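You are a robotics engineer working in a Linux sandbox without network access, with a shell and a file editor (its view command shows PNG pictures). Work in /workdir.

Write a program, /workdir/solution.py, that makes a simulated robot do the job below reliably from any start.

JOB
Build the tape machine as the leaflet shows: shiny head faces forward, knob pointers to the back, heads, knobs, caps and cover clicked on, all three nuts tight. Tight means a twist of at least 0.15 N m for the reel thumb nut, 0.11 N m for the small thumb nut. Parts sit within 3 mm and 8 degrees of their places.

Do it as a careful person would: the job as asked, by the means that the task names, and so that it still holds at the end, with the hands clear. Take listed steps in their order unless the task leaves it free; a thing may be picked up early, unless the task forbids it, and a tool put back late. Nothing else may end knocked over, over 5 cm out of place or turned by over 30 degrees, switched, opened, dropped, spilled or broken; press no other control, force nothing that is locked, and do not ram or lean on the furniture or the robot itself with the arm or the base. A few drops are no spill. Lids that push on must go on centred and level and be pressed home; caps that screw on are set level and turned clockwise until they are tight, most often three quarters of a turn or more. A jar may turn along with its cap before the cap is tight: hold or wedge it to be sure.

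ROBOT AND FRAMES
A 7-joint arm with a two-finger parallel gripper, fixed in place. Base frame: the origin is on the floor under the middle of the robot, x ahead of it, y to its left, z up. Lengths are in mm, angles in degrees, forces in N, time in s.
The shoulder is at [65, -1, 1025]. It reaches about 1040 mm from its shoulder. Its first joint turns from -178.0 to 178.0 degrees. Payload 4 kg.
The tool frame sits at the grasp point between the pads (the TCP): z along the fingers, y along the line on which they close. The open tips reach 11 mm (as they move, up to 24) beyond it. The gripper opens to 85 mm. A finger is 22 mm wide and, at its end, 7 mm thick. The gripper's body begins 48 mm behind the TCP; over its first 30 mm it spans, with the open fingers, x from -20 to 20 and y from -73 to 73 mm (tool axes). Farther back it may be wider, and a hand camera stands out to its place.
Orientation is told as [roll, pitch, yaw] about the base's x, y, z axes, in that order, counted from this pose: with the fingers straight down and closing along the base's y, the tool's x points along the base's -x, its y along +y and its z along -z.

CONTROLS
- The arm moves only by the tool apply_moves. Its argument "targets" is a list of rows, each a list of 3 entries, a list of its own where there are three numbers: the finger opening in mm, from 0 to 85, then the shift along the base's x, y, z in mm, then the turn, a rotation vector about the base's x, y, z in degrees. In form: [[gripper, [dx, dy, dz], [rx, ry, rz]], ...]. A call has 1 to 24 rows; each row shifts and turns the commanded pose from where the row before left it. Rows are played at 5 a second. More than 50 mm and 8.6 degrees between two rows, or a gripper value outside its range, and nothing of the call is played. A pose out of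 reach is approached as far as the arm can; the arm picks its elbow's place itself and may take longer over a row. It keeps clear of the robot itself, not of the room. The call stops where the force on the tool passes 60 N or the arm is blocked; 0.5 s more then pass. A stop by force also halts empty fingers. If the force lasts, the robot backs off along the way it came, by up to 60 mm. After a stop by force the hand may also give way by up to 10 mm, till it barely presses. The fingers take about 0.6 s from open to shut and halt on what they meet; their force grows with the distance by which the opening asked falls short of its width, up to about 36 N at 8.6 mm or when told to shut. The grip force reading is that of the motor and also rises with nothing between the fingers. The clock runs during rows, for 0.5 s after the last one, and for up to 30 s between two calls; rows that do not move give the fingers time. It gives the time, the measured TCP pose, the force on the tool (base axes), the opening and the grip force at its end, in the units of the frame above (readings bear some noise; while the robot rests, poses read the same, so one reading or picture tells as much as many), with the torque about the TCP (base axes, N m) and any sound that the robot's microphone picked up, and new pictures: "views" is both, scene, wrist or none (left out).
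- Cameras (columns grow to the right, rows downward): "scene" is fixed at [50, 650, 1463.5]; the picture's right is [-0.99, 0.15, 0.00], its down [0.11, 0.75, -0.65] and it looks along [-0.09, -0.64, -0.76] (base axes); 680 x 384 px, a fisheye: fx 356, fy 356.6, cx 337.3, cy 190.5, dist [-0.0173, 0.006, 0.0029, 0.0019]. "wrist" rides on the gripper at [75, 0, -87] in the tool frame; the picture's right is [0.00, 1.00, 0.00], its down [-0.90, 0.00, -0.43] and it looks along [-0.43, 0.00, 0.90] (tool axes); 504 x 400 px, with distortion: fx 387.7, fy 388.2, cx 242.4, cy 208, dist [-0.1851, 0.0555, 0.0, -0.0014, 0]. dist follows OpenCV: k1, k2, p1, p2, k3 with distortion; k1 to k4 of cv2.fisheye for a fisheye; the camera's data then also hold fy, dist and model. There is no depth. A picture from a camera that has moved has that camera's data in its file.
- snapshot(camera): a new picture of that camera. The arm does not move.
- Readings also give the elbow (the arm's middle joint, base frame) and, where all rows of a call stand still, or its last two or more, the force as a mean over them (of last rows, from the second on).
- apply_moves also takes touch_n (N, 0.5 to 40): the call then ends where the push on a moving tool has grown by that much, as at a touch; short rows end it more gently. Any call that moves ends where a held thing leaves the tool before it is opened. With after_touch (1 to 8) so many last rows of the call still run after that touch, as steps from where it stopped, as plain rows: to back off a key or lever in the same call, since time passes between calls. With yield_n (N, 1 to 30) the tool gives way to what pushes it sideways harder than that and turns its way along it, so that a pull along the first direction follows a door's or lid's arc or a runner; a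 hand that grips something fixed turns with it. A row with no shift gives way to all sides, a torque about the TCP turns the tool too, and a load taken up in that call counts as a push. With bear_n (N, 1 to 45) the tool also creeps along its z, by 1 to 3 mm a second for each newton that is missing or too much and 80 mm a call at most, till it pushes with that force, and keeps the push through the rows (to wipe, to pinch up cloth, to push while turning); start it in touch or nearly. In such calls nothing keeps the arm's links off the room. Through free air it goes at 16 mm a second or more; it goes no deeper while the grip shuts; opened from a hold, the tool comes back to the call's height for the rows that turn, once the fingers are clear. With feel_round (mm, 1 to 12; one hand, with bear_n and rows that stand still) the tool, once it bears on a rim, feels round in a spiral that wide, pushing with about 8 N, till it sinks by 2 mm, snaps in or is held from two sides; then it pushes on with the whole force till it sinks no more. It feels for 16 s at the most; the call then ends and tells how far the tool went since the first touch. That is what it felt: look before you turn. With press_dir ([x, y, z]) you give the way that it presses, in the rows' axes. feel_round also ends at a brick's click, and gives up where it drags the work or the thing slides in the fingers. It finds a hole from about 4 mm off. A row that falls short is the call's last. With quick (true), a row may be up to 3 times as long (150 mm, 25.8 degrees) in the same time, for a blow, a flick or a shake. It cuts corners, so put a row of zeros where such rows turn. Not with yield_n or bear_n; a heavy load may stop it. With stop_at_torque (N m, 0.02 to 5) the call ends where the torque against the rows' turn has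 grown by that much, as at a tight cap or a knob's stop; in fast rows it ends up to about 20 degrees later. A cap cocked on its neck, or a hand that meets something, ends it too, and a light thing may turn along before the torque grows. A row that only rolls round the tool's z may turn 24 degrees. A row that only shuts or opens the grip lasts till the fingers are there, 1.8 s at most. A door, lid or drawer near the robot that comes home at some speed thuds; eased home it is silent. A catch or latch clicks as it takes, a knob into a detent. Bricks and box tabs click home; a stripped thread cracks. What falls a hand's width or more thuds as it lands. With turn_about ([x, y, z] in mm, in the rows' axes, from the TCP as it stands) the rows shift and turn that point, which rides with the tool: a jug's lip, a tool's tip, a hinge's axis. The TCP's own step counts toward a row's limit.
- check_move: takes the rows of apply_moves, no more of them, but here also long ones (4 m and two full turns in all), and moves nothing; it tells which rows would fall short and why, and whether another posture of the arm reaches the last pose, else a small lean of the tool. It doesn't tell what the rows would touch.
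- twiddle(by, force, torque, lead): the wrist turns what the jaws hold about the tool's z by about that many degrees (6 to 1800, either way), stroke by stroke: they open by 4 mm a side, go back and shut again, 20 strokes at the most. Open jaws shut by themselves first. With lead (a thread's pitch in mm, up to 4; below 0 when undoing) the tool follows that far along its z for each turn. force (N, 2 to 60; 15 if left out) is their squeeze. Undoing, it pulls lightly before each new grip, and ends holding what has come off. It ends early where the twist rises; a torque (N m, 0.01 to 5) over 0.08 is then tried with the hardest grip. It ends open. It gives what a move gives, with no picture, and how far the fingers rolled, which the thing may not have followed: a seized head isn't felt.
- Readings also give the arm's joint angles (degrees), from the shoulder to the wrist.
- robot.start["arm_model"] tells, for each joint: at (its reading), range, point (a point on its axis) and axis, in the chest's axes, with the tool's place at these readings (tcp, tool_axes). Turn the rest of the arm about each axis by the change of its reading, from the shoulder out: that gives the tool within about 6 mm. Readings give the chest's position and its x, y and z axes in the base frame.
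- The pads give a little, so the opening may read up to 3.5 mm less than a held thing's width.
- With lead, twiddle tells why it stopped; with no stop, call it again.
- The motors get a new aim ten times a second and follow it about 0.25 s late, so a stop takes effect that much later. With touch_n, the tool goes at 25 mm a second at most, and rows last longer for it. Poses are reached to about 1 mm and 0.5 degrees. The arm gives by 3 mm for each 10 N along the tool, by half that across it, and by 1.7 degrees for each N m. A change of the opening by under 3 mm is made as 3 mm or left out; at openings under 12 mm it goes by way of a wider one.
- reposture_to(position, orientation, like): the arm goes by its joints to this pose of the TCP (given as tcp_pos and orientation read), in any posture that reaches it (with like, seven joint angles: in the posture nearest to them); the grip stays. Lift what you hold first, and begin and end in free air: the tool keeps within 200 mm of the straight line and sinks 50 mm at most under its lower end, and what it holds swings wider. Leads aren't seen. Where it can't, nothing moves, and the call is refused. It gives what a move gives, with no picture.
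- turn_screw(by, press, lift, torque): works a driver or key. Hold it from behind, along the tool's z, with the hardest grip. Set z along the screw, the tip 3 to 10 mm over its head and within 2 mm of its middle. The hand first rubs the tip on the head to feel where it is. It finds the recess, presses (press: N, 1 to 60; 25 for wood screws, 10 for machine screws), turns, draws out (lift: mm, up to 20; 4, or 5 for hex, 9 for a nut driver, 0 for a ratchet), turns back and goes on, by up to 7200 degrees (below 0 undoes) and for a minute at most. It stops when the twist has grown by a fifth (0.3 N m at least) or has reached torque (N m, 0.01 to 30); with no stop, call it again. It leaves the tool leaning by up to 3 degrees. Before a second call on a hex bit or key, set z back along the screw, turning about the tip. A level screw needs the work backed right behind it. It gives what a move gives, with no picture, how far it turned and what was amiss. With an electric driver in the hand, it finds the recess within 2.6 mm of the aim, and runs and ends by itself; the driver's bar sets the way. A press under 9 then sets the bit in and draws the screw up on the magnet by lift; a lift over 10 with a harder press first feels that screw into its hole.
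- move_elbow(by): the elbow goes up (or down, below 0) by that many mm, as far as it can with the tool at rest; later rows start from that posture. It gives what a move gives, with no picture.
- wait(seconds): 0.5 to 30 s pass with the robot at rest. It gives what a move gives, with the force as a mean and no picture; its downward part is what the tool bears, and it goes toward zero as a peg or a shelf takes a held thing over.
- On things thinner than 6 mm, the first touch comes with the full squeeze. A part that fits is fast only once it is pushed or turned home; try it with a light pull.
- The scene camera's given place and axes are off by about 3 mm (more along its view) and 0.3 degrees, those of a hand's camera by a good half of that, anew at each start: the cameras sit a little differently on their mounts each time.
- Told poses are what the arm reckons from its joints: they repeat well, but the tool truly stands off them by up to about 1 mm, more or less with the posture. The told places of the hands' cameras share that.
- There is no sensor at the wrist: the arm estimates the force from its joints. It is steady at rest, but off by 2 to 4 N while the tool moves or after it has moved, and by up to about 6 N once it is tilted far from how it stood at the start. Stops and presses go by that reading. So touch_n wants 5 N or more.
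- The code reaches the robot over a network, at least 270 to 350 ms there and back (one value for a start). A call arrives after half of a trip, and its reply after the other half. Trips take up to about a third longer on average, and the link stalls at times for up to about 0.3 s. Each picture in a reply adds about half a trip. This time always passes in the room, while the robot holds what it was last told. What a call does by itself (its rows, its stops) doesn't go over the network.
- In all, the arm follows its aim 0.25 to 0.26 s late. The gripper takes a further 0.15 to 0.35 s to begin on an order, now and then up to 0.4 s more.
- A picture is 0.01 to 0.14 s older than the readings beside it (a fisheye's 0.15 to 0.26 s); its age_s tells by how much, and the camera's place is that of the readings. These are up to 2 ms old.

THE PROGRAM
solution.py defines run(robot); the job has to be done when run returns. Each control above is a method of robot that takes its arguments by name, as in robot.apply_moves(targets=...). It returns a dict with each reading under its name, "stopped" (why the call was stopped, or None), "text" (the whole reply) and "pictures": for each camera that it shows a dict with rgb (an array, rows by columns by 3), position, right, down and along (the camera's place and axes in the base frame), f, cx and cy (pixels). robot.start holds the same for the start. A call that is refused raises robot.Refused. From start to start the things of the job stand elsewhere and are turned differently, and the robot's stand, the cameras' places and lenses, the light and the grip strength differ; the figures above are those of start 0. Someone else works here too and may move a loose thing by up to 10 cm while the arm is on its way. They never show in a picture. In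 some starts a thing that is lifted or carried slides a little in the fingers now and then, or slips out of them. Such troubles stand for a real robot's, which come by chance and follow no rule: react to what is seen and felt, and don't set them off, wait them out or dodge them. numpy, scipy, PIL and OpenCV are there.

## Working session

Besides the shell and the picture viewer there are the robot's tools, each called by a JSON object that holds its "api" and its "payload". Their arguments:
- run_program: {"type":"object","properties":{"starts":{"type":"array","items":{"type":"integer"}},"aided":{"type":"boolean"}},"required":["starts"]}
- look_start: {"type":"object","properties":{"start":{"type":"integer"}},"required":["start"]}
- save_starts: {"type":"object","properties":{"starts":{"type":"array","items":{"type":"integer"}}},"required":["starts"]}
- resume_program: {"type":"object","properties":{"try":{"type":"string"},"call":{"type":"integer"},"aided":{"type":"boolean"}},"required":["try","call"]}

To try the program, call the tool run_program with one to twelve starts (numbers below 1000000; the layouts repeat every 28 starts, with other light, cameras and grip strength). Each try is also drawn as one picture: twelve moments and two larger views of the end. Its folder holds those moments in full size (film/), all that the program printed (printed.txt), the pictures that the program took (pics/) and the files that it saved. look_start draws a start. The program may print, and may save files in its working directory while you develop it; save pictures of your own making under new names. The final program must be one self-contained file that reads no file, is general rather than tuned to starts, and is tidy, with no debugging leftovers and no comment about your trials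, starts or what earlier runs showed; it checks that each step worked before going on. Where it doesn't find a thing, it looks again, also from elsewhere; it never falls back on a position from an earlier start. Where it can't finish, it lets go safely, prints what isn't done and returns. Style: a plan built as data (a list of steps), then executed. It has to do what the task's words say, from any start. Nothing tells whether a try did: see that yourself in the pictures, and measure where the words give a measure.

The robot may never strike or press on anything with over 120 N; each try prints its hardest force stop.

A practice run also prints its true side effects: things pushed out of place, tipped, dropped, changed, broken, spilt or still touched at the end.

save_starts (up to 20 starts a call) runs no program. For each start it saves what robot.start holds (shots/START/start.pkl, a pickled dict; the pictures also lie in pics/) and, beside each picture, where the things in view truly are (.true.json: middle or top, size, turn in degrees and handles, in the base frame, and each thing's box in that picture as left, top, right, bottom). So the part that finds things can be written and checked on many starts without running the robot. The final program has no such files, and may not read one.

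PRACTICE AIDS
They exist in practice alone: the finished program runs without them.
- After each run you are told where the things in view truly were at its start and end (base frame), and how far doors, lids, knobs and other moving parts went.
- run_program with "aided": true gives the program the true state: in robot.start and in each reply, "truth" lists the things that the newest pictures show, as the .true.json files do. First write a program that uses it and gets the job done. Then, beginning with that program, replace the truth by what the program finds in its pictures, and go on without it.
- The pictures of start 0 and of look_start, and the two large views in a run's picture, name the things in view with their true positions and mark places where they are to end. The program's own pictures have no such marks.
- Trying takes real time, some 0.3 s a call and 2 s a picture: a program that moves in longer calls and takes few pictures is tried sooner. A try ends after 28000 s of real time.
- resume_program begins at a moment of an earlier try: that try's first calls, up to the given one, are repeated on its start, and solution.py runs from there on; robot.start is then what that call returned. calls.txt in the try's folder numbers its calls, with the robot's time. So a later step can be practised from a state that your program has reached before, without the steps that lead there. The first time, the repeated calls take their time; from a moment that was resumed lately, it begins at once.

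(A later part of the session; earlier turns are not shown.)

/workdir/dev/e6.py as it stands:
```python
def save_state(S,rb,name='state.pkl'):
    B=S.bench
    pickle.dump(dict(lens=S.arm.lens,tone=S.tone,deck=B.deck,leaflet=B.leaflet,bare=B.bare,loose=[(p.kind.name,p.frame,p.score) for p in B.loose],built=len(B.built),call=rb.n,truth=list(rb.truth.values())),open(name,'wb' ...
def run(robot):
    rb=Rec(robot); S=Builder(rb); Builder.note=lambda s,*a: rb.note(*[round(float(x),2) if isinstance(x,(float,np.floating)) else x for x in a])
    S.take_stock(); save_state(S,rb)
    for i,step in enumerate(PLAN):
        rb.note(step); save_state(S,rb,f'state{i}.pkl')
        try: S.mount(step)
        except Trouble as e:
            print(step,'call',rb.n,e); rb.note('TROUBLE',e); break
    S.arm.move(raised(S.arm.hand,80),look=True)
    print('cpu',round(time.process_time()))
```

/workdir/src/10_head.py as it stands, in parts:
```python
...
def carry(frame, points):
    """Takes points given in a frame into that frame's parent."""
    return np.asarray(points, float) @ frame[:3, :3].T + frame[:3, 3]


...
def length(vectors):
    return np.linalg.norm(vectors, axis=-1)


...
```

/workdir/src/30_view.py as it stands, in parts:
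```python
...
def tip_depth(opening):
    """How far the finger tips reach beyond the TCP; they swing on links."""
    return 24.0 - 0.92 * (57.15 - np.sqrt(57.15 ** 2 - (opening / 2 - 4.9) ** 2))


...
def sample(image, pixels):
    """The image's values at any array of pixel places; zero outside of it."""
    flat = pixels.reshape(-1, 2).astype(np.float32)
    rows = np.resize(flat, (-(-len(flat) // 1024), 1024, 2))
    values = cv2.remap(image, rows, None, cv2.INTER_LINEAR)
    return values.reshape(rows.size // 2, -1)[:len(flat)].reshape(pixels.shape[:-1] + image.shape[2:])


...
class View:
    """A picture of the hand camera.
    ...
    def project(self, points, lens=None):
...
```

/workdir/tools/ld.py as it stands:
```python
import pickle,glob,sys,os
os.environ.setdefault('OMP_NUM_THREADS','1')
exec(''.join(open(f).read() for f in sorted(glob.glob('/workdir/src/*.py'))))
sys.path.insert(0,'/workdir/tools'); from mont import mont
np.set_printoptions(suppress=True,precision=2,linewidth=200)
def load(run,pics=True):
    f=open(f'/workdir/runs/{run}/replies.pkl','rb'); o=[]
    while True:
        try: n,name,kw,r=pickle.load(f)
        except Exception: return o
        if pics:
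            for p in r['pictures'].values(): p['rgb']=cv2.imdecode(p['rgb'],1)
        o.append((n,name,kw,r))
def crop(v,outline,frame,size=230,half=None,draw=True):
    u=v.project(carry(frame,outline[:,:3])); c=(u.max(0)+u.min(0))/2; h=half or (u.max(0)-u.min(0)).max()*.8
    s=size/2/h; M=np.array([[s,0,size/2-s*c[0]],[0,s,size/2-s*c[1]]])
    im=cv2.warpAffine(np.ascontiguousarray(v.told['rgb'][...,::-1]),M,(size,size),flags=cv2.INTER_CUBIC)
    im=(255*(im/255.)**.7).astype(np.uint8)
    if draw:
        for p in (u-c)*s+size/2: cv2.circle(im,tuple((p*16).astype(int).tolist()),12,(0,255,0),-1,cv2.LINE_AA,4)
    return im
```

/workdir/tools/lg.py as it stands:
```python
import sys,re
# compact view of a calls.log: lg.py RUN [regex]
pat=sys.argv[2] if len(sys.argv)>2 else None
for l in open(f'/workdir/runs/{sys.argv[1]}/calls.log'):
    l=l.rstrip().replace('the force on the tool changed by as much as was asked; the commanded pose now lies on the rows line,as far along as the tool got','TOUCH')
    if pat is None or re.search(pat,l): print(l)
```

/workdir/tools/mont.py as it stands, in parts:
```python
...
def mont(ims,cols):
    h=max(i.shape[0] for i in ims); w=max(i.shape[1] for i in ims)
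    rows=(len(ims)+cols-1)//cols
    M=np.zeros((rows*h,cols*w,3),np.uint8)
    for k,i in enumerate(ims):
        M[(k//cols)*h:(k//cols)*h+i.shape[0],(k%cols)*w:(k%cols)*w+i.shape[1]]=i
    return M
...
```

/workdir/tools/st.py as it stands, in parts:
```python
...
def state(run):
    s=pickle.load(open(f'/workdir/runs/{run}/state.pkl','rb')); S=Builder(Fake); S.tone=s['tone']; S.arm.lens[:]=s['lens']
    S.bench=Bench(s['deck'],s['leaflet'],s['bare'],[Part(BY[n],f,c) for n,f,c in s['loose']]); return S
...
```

```bash
cd /workdir; cat > tools/nt.sh <<'EOF'
#!/bin/bash
# notes of a run, one line per step
grep '^##' /workdir/runs/$1/calls.log | sed 's/## //' | tr '\n' ';' | sed 's/step /\n/g; s/  */ /g; s/\[ /[/g; s/ \]/]/g' | grep -E "${2:-.}" | cut -c1-${3:-420}; echo
EOF
chmod +x tools/nt.sh; tools/nt.sh 012_start0; tools/nt.sh 012_start13; python3 tools/lg.py 012_start13 | tail -5 | cut -c1-330
```

```text
2, erase head;low [-0.11 -0.07 0.] 0.56;held [1.94 1.44 -31.77] 0.55 18.7;low [0.04 0.48 0.] 0.66;held [-0.32 1.49 -30.3] 0.72 18.7;carried [0.03 0.11 0.] 0.62 18.7 -7.71;deck [-0.13 -0.28 0.] 92 0.66;bear [-0.25 0.43 3.93];in grip True [-0.37 0.85 -0.06];press -0.07 True;result [-0.15 1.03 0.] 0.09 0.67;
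2, record head;low [-0.03 0.06 0.] 0.59;held [0.44 -2.75 -30.21] 0.64 18.7;carried [0.53 0.96 0.01] 0.72 18.7 -5.52;deck [0.07 -0.19 0.] 120 0.73;bear [0.26 -0.72 6.13];felt [0.47 -0.37 5.33];bear [0.33 -0.51 4.93];in grip True [-0.35 1.25 -0.34];press 0.23 True;result [0.35 1.17 0.] 0.07 0.72;
2, playback head;low [0.03 -0.02 0.] 0.7;held [-0.2 -3.02 -30.48] 0.66 18.7;carried [1.47 0.69 -0.01] 0.71 18.7 -5.45;deck [0.21 0.12 0.] 117 0.63;bear [-0.37 0.59 8.03];felt [0.47 -0.26 0.23];bear [0.96 -0.9 0.13];in grip True [-1.18 1.21 0.17];press 0.23 True;result [0.16 1.23 0.] 0.41 0.73;
3, speed knob;low [-0.23 -0.2 0.] 0.65;held [0.11 -1. -27.4] 0.54 21.4;carried [-0.83 1.85 0.01] 0.61 21.4 -6.61;deck [-0.13 -0.1 0.] 74 0.74;bear [0.76 0.06 1.44];in grip False [-0.7 1.38 0.44];press 0.13 True;result [-0.03 1.44 0.] 4.08 0.57;
3, level knob;low [-0.3 -0.17 0.] 0.5;held [-0. 0.86 -28.1] 0.51 21.4;carried [0.22 -2.13 -0.] 0.08 21.1 -5.61;deck [0.25 -0.22 0.] 134 0.7;bear [-1.52 -0.87 5.13];in grip True [-1.16 1.4 5.13];press 0.13 True;result [-0.12 -0.82 0.] -2.33 0.54;
4, left guide roller;low [0.64 0.04 0.] 0.59;held [0.9 -0.09 -27.7] 0.54 22.6;carried [-0.41 -0.47 -0.] 0.65 22.6 -9.98;deck [-0.1 0.01 0.] 103 0.66;bear [-0.14 0.26 -0.17];result [0.47 -0.36 0.] 0.0 0.64;
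4, right guide roller;low [-0.01 0.05 0.] 0.72;held [-0.15 -0.88 -26.8] 0.68 23.8;carried [0.43 0.73 -0.] 0.6 23.8 -9.99;deck [0.36 0. 0.] 101 0.68;bear [0.04 -0.52 19.03];felt [0.36 0.18 -0.17];bear [0.29 0.06 -0.27];result [0.27 -0.04 0.] 0.0 0.6;
4, rubber pinch roller;low [-0.01 0.15 0.] 0.66;held [-0.01 -0.14 -27.3] 0.67 28.9;carried [-0.18 -0.64 0.] 0.8 28.9 -9.97;deck [0.01 -0.02 0.] 123 0.71;bear [0.16 -0.57 -0.17];result [0.12 0.34 0.] 0.0 0.65;
5, small thumb nut;low [-0.49 -0.25 0.] 0.89;held [0.28 -0.33 -27.6] 0.89 21.8;carried [-1.9 -0.37 -0.] 0.82 21.8 -4.41;deck [0.01 -0.1 0.] 111 0.77;bear [-0.02 0.14 12.93];felt [-2. 0. 8.93];bear [-2.07 -0.07 8.93];felt [-1.51 0.21 8.43];bear [-1.44 0.14 8.43];felt [-1.29 0.28 7.83];bear [-1.3 0.14 7.83];felt [-1.44 0.57 7.23];TROUBLE the small thumb nut does not go on;

2, erase head;low [-0.07 0.02 0.] 0.69;held [0.61 1.82 -29.82] 0.72 18.9;low [-0.3 0.03 0.] 0.63;held [-0.31 -1.96 -30.51] 0.73 18.9;carried [-1.13 -1.2 -0.01] 0.61 18.9 -7.96;deck [0.34 -0.2 0.] 130 0.75;bear [-0.31 -0.73 4.43];in grip True [0.12 1.01 -0.05];press -0.06 True;result [-0.25 1.09 0.] 0.15 0.67;
2, record head;low [-0. -0.1 0.] 0.7;held [-0.21 -1.49 -30.2] 0.63 18.9;carried [0.3 -1.7 0.] 0.72 18.9 -8.5;deck [0.04 -0.14 0.] 123 0.73;bear [1.31 -0.34 1.45];in grip False [-1.25 0.48 1.45];press -2.16 False;result [-4.26 -2.42 0.] -1.18 0.22;
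2, playback head;low [-0.1 -0.17 0.] 0.69;held [-0.66 1.44 -31.3] 0.67 18.9;low [-0.16 0.07 0.] 0.58;held [-0.74 -1.09 -30.] 0.54 18.9;carried [-0.32 0.88 0.01] 0.41 18.9 -8.77;deck [-0.08 -0.21 0.] 120 0.63;bear [-4.23 -0.31 12.15];felt [-1.63 1.01 12.45];bear [-0.97 2.67 11.85];felt [-1.3 9.16 3.25];bear [-1.84 8.42 3.25];in grip False [2.66 -7.99 3.18];press 0.54 False;result [-2.01 -2.37 0.] 5.61 0.36;
3, speed knob;low [-0.07 -0.03 0.] 0.58;held [0.67 -0.86 -27.8] 0.58 21.8;carried [0.81 0.53 0.] 0.58 21.8 -9.7;deck [-0.33 -0.08 0.] 69 0.78;bear [0.5 0.11 9.55];felt [1.19 -0.21 1.05];bear [1.19 -0.41 0.85];in grip False [0.43 1.22 0.64];press 0.04 True;result [-0.54 1.53 0.] -2.61 0.64;
3, level knob;low [-0.05 -0.06 0.] 0.62;held [-0.31 -0.81 -28.4] 0.6 22.1;carried [1.09 1.07 -0.] 0.66 21.1 -5.51;deck [-0.41 0.1 0.] 123 0.71;bear [0.67 -0.11 9.15];felt [1.21 0.43 0.75];bear [1.39 -0.03 0.55];in grip False [0.66 1.4 0.44];press 0.14 True;result [0.05 1.03 0.] 0.41 0.61;
4, left guide roller;low [0.08 -0.27 0.] 0.64;held [1.19 -0.87 -28.29] 0.63 23.0;carried [-0.27 -0.1 -0.] 0.67 23.0 -9.96;deck [-0.09 -0.07 0.] 78 0.64;bear [-0.3 -0.06 -0.24];result [0.12 -0.02 0.] 0.0 0.58;
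4, right guide roller;low [0.4 0.11 0.] 0.56;held [0.17 -0.98 -27.7] 0.58 22.7;carried [-0.21 0.22 -0.] 0.75 22.7 -9.99;deck [-0.24 -0.19 0.] 98 0.59;bear [-0.19 -0.29 -0.15];result [0.33 -0.01 0.] 0.0 0.63;
4, rubber pinch roller;low [0.14 -0.16 0.] 0.78;held [0.63 -1.03 -27.59] 0.79 28.2;carried [1. 0.16 0.] 0.68 28.2 -9.91;deck [0.01 -0.11 0.] 137 0.67;bear [-0.59 -0.13 0.06];result [0.31 -0.75 0.] 0.0 0.53;
5, small thumb nut;low [-0.18 -0.22 0.] 0.73;held [-0.26 -0.58 -27.7] 0.7 22.1;carried [0.15 0.07 -0.] 0.55 22.1 -4.52;deck [-0.42 -0.41 0.] 101 0.77;bear [-0.06 -0.32 6.55];press 0.64 False;result [0.36 0.36 0.] 0.0 0.54;
5, left roller cap;low [0.54 -0.22 0.] 0.5;held [-0.64 -1.08 -26.1] 0.41 17.6;carried [0.3 0.59 0.] 0.39 17.6 -3.59;deck [-0.12 -0.29 0.] 67 0.67;bear [-0.32 -0.41 0.55];in grip False [0.5 -0.28 0.25];press -0.86 True;result [0.55 0.12 0.] 0.0 0.51;
5, right roller cap;low [0.85 -0.43 0.] 0.49;held [0.02 -0.92 -25.8] 0.38 17.9;carried [-0.19 -0.85 0.] 0.42 17.9 -3.3;deck [0.04 -0.11 0.] 50 0.67;bear [-0.2 -0.66 0.65];in grip True [0.49 0.52 -0.24];press -0.46 True;result [-0.3 -0.78 0.] 0.0 0.51;
6, head cover;low [0.88 -0.08 0.] 0.8;held [0.08 -0.66 -25.8] 0.79 28.2;TROUBLE the arm did not get where it was going;

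## held [  0.08  -0.66 -25.8 ] 0.79 28.2
340 t912.6 mv {d: [0.0,0.0,25.0],g: 0.0,n: 2} -> [407.6,318.3,790.4] [0.3,0.1,-157.8] F[1.0,-1.4,-1.8] w28.2 ff43.7
341 t915.6 mv {d: [119.6,-433.5,110.6],g: 0.0,n: 16} -> [536.1,44.5,898.7] [-0.1,-0.2,-177.2] F[-1.4,-0.2,-0.2] w0.0 ff35.0 PIC heard: thud | stopped in row 11: the held thing left the tool; the commanded pose is now the measured one
## TROUBLE the arm did not get where it was going
342 t917.3 mv {d: [0.0,0.0,80.0],g: 0.0,n: 4} -> [536.0,44.5,978.9] [0.1,-0.1,-177.2] F[0.7,-0.6,0.8] w0.0 ff35.2 PIC
```

```bash
cd /workdir
stat -c '%y %n' runs/012_start0/{solution.py,state.pkl,state8.pkl,calls.log,film.png} runs/012_start13/{solution.py,state.pkl,calls.log,film.png} | cut -c12-19,36-; cat > tools/pk.py <<'EOF'
exec(open('/workdir/tools/st.py').read().split("if __name__")[0])
def marks(run):
    "call number before each note: list of (step text, tag, n)"
    o=[];n=0;st=''
    for l in open(f'/workdir/runs/{run}/calls.log'):
        if l.startswith('## step'): st=l[3:].strip()
        elif l.startswith('## '): o.append((st,l.split()[1],n))
        else: n=int(l.split()[0])
    return o
def centre(r,box=(130,130,370,370),size=240):
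    im=np.ascontiguousarray(r['pictures']['wrist']['rgb'][box[1]:box[3],box[0]:box[2],::-1]); im=cv2.resize(im,(size,size),interpolation=cv2.INTER_CUBIC)
    return (255*(im/255.)**.75).astype(np.uint8)
EOF
cat > tools/q.py <<'EOF'
exec(open('/workdir/tools/pk.py').read())
ims=[]
for run,pats in (('012_start0',('playback','level','small')),('012_start13',('record','playback'))):
    R=load(run); M=marks(run)
    for p in pats:
        m={t:n for s,t,n in M if p in s}; lo=m['low']; hv=max(n for n,_,_,r in R[:lo] if r['pictures'])
        for n in (hv,lo,m['held'],m['carried'],m.get('result',len(R)-1)): ims.append(centre(R[n][3],(150,150,350,350) if n!=hv and n!=m.get('result') else (150,110,350,310)))
cv2.imwrite('/workdir/v/a.png',mont(ims,5))
EOF
python3 tools/q.py
```

```text
19:33:02 runs/012_start0/solution.py
19:34:26 runs/012_start0/state.pkl
19:43:45 runs/012_start0/state8.pkl
19:45:52 runs/012_start0/calls.log
00:00:00 runs/012_start0/film.png
19:33:01 runs/012_start13/solution.py
19:34:30 runs/012_start13/state.pkl
19:51:23 runs/012_start13/calls.log
00:00:00 runs/012_start13/film.png
```

View /workdir/v/a.png

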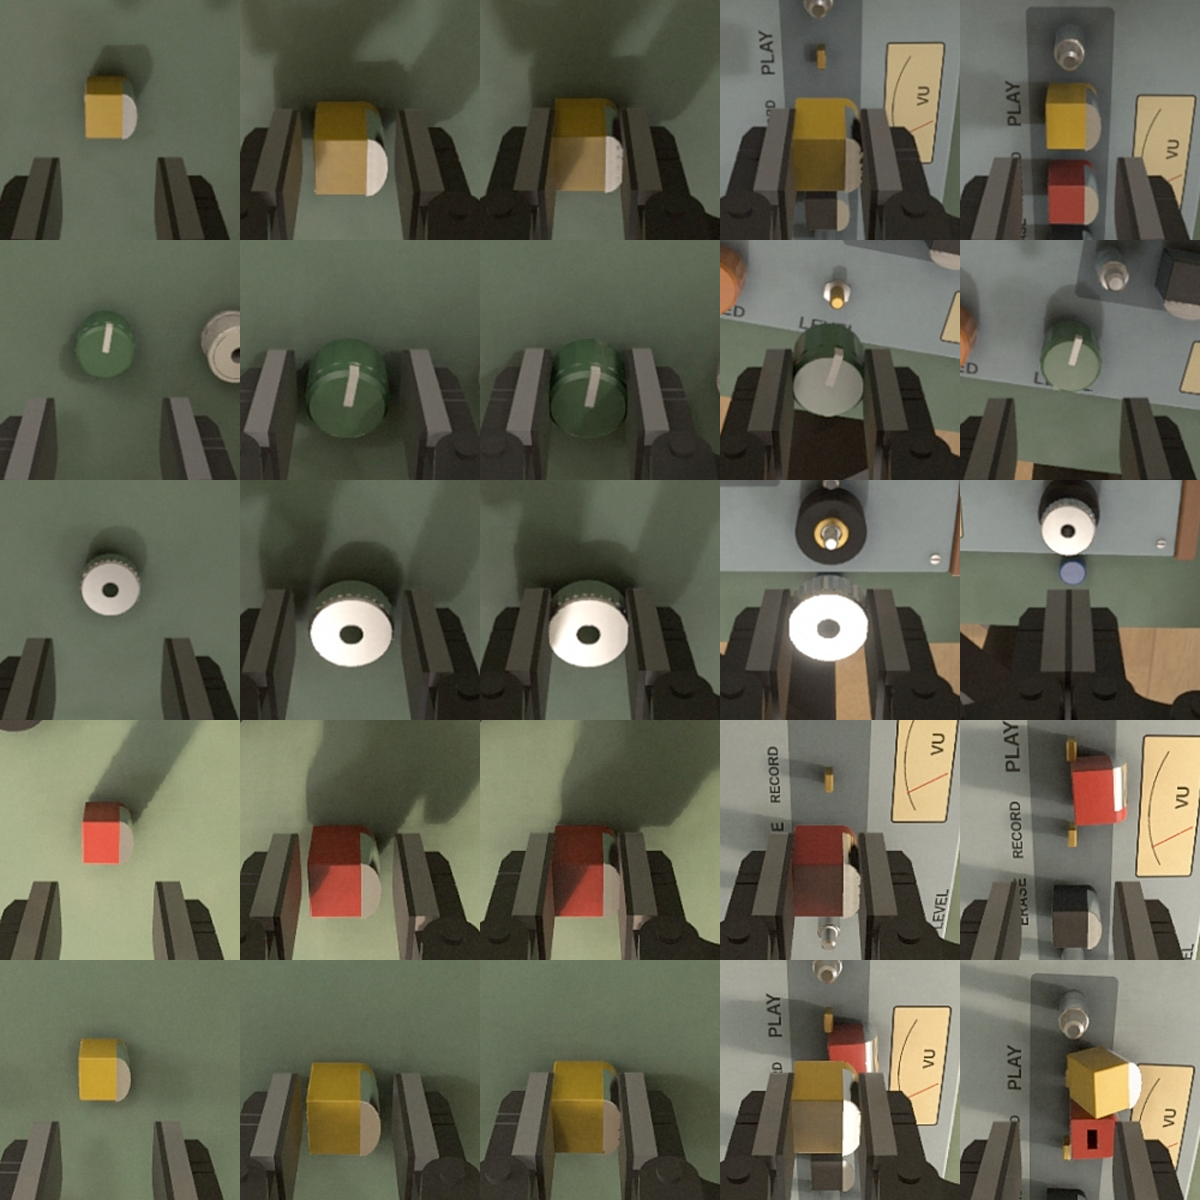

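```bash
cd /workdir; awk '/step 2, record/,/step 2, playback/' runs/012_start13/calls.log | sed 's/the force on the tool changed.*got/TOUCH/' | cut -c1-200 | tail -27; cat > tools/q.py <<'EOF'
exec(open('/workdir/tools/pk.py').read())
# finger centre from pad silhouettes: symmetric-axis search on the finger bodies
for run in ('012_start0','012_start13'):
    S=state(run); R=load(run); M=marks(run); o=[]
    for s,t,n in M:
        if t not in('held','carried'): continue
        v=View(R[n][3],S.arm.lens); w=R[n][3]['gripper_width']; z=-tip_depth(w)
        # outer silhouette of finger tips on camera side
        res=[]
        for sg in (1,-1):
            ys=np.arange(w/2+4,w/2+11,.05); P=np.array([[(-11,sg*y,z+h) for y in ys] for h in (2,4,6,8)])
            g=sample(v.rgb,v.project(carry(v.hand,P))).mean(0); d=length(np.gradient(gaussian_filter1d(g,3,axis=0),axis=0)); res.append(ys[d.argmax()])
        o.append(f"{t[0]}{(res[0]-res[1])/2:.1f}/{(res[0]+res[1]-w)/2:.1f}")
    print(*o)
EOF
python3 tools/q.py
```

```text
## deck [ 0.04 -0.14  0.  ] 123 0.73
67 t198.3 mv {d: [0.5,-2.3,-34.8],g: 0.0,n: 1} -> [528.1,-117.7,846.3] [-0.2,0.4,172.8] F[0.0,2.1,0.7] w18.9 ff43.6 
68 t199.6 mv {d: [-1.1,-0.3,-7.4],g: 0.0,n: 2} -> [526.1,-118.1,838.0] [0.3,-0.2,173.3] F[-0.1,0.1,2.2] w18.9 ff43.4 
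69 t200.8 mv {d: [0.9,0.1,0.9],g: 0.0,n: 2} -> [527.3,-117.5,839.8] [-0.2,-0.2,172.8] F[-0.1,-0.5,2.0] w18.9 ff43.9 
70 t202.0 mv {d: [-0.3,-0.5,-0.9],g: 0.0,n: 2} -> [527.1,-118.5,838.6] [-0.2,-0.2,172.8] F[-0.8,-0.9,0.5] w9.6 ff4.4 
71 t202.6 mv {d: [-0.1,0.5,0.3],g: 0.0,n: 2} -> [526.5,-118.4,839.0] [-0.2,0.1,172.8] F[-2.6,-1.4,1.0] w0.0 ff35.3 stopped in row 1: the held thing left the tool; the commanded pose is now the measure
72 t204.7 mv {touch_n: 6,d: [0.5,0.4,-14.6],g: 0.0,n: 8} -> [525.9,-117.5,831.8] [-0.2,0.1,172.8] F[-3.4,0.3,0.5] w0.0 ff33.4 stopped in row 7: TOUCH
73 t206.3 mv {bear_n: 10,d: [0,0,0],g: 0.0,n: 4} -> [525.7,-117.5,829.8] [-0.1,0.1,172.8] F[-5.8,1.2,10.1] w0.0 ff34.6 
## bear [ 1.31 -0.34  1.45]
74 t208.4 mv {bear_n: 16,d: [0,0,0],g: 0.0,n: 6} -> [525.7,-117.5,829.8] [-0.1,0.2,172.8] F[-7.5,1.3,15.8] w0.0 ff33.7 
75 t210.4 mv {bear_n: 24,d: [0,0,0],g: 0.0,n: 6} -> [525.6,-117.4,829.8] [-0.1,0.3,172.8] F[-9.7,2.0,23.5] w0.0 ff34.5 
## in grip False [-1.25  0.48  1.45]
76 t212.3 mv {bear_n: 2,d: [0,0,0],g: 0.0,n: 6} -> [525.7,-117.5,829.9] [-0.2,0.1,172.8] F[-3.7,0.7,2.6] w0.0 ff33.8 
77 t214.2 mv {d: [0,0,0],g: 8.0,n: 3} -> [525.7,-117.3,830.0] [-0.2,0.2,172.8] F[0.1,0.4,0.3] w8.0 ff0.2 
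78 t215.3 mv {d: [0.0,0.0,34.0],g: 8.0,n: 1} -> [527.2,-117.6,862.9] [0.3,-0.3,172.8] F[-1.1,-0.6,0.4] w8.0 ff0.0 
79 t217.1 mv {d: [0,0,0],g: 0.0,n: 3} -> [527.4,-117.6,863.3] [0.3,-0.4,172.8] F[-0.9,-0.5,0.3] w0.0 ff34.9 
80 t218.3 mv {d: [-0.1,2.8,-12.3],g: 0.0,n: 2} -> [526.4,-114.4,850.6] [-0.2,0.1,172.9] F[0.6,-0.1,1.1] w0.0 ff35.3 
81 t220.5 mv {touch_n: 6,d: [0.9,-0.4,-12.6],g: 0.0,n: 7} -> [527.3,-115.6,839.8] [-0.2,0.2,172.9] F[-0.4,1.0,4.9] w0.0 ff34.9 
82 t222.5 mv {bear_n: 24,d: [0,0,0],g: 0.0,n: 6} -> [527.1,-115.5,839.7] [0.2,0.6,172.9] F[-6.0,2.2,22.8] w0.0 ff34.9 
83 t224.5 mv {bear_n: 34,d: [0,0,0],g: 0.0,n: 6} -> [527.0,-115.4,839.6] [0.4,0.9,172.9] F[-9.9,2.9,34.2] w0.0 ff35.7 
84 t226.5 mv {bear_n: 45,d: [0,0,0],g: 0.0,n: 6} -> [526.9,-115.3,839.5] [0.5,1.1,172.9] F[-12.8,3.5,43.4] w0.0 ff34.7 
85 t228.3 mv {bear_n: 6,d: [0,0,0],g: 0.0,n: 5} -> [527.3,-115.6,839.8] [0.0,0.1,172.9] F[-0.3,0.7,5.2] w0.0 ff35.0 
## press -2.16 False
86 t229.3 mv {d: [0.0,0.0,24.0],g: 0.0,n: 1} -> [527.4,-115.7,861.4] [0.0,0.1,172.8] F[-1.0,0.4,-1.5] w0.0 ff34.9 
87 t230.7 mv {d: [-0.1,0.9,15.3],g: 27.0,n: 3} -> [527.3,-114.1,876.9] [0.0,0.0,172.9] F[1.6,-2.1,-0.5] w26.9 ff0.0 PIC 
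## result [-4.26 -2.42  0.  ] -1.18 0.22
## step 2, playback head
h-0.8/6.3 h-0.9/6.3 c-0.8/6.4 h1.1/7.6 c-0.4/6.9 h-0.7/6.2 c-0.8/6.9 h1.3/8.5 c0.7/6.4 h0.7/6.3 c-0.5/6.1 h-0.1/6.0 c0.7/7.1 h-0.8/5.9 c-0.1/5.6 h0.0/6.0 c-0.7/6.0 h-1.3/7.1 c-0.6/6.1
h-0.2/8.2 h0.3/5.9 c-0.9/6.1 h0.8/6.2 c-1.0/6.1 h-0.9/6.1 h1.2/6.0 c0.1/7.1 h-0.9/6.1 c-0.2/5.9 h-0.8/6.0 c1.9/7.6 h-0.9/6.1 c-0.9/6.2 h-1.0/6.0 c-0.8/6.0 h-0.9/6.1 c-0.6/5.8 h-0.6/5.9 c-1.4/6.8 h-0.6/6.1 c-0.7/6.1 h-0.9/6.1 c-0.4/6.5 h-0.7/6.1
```

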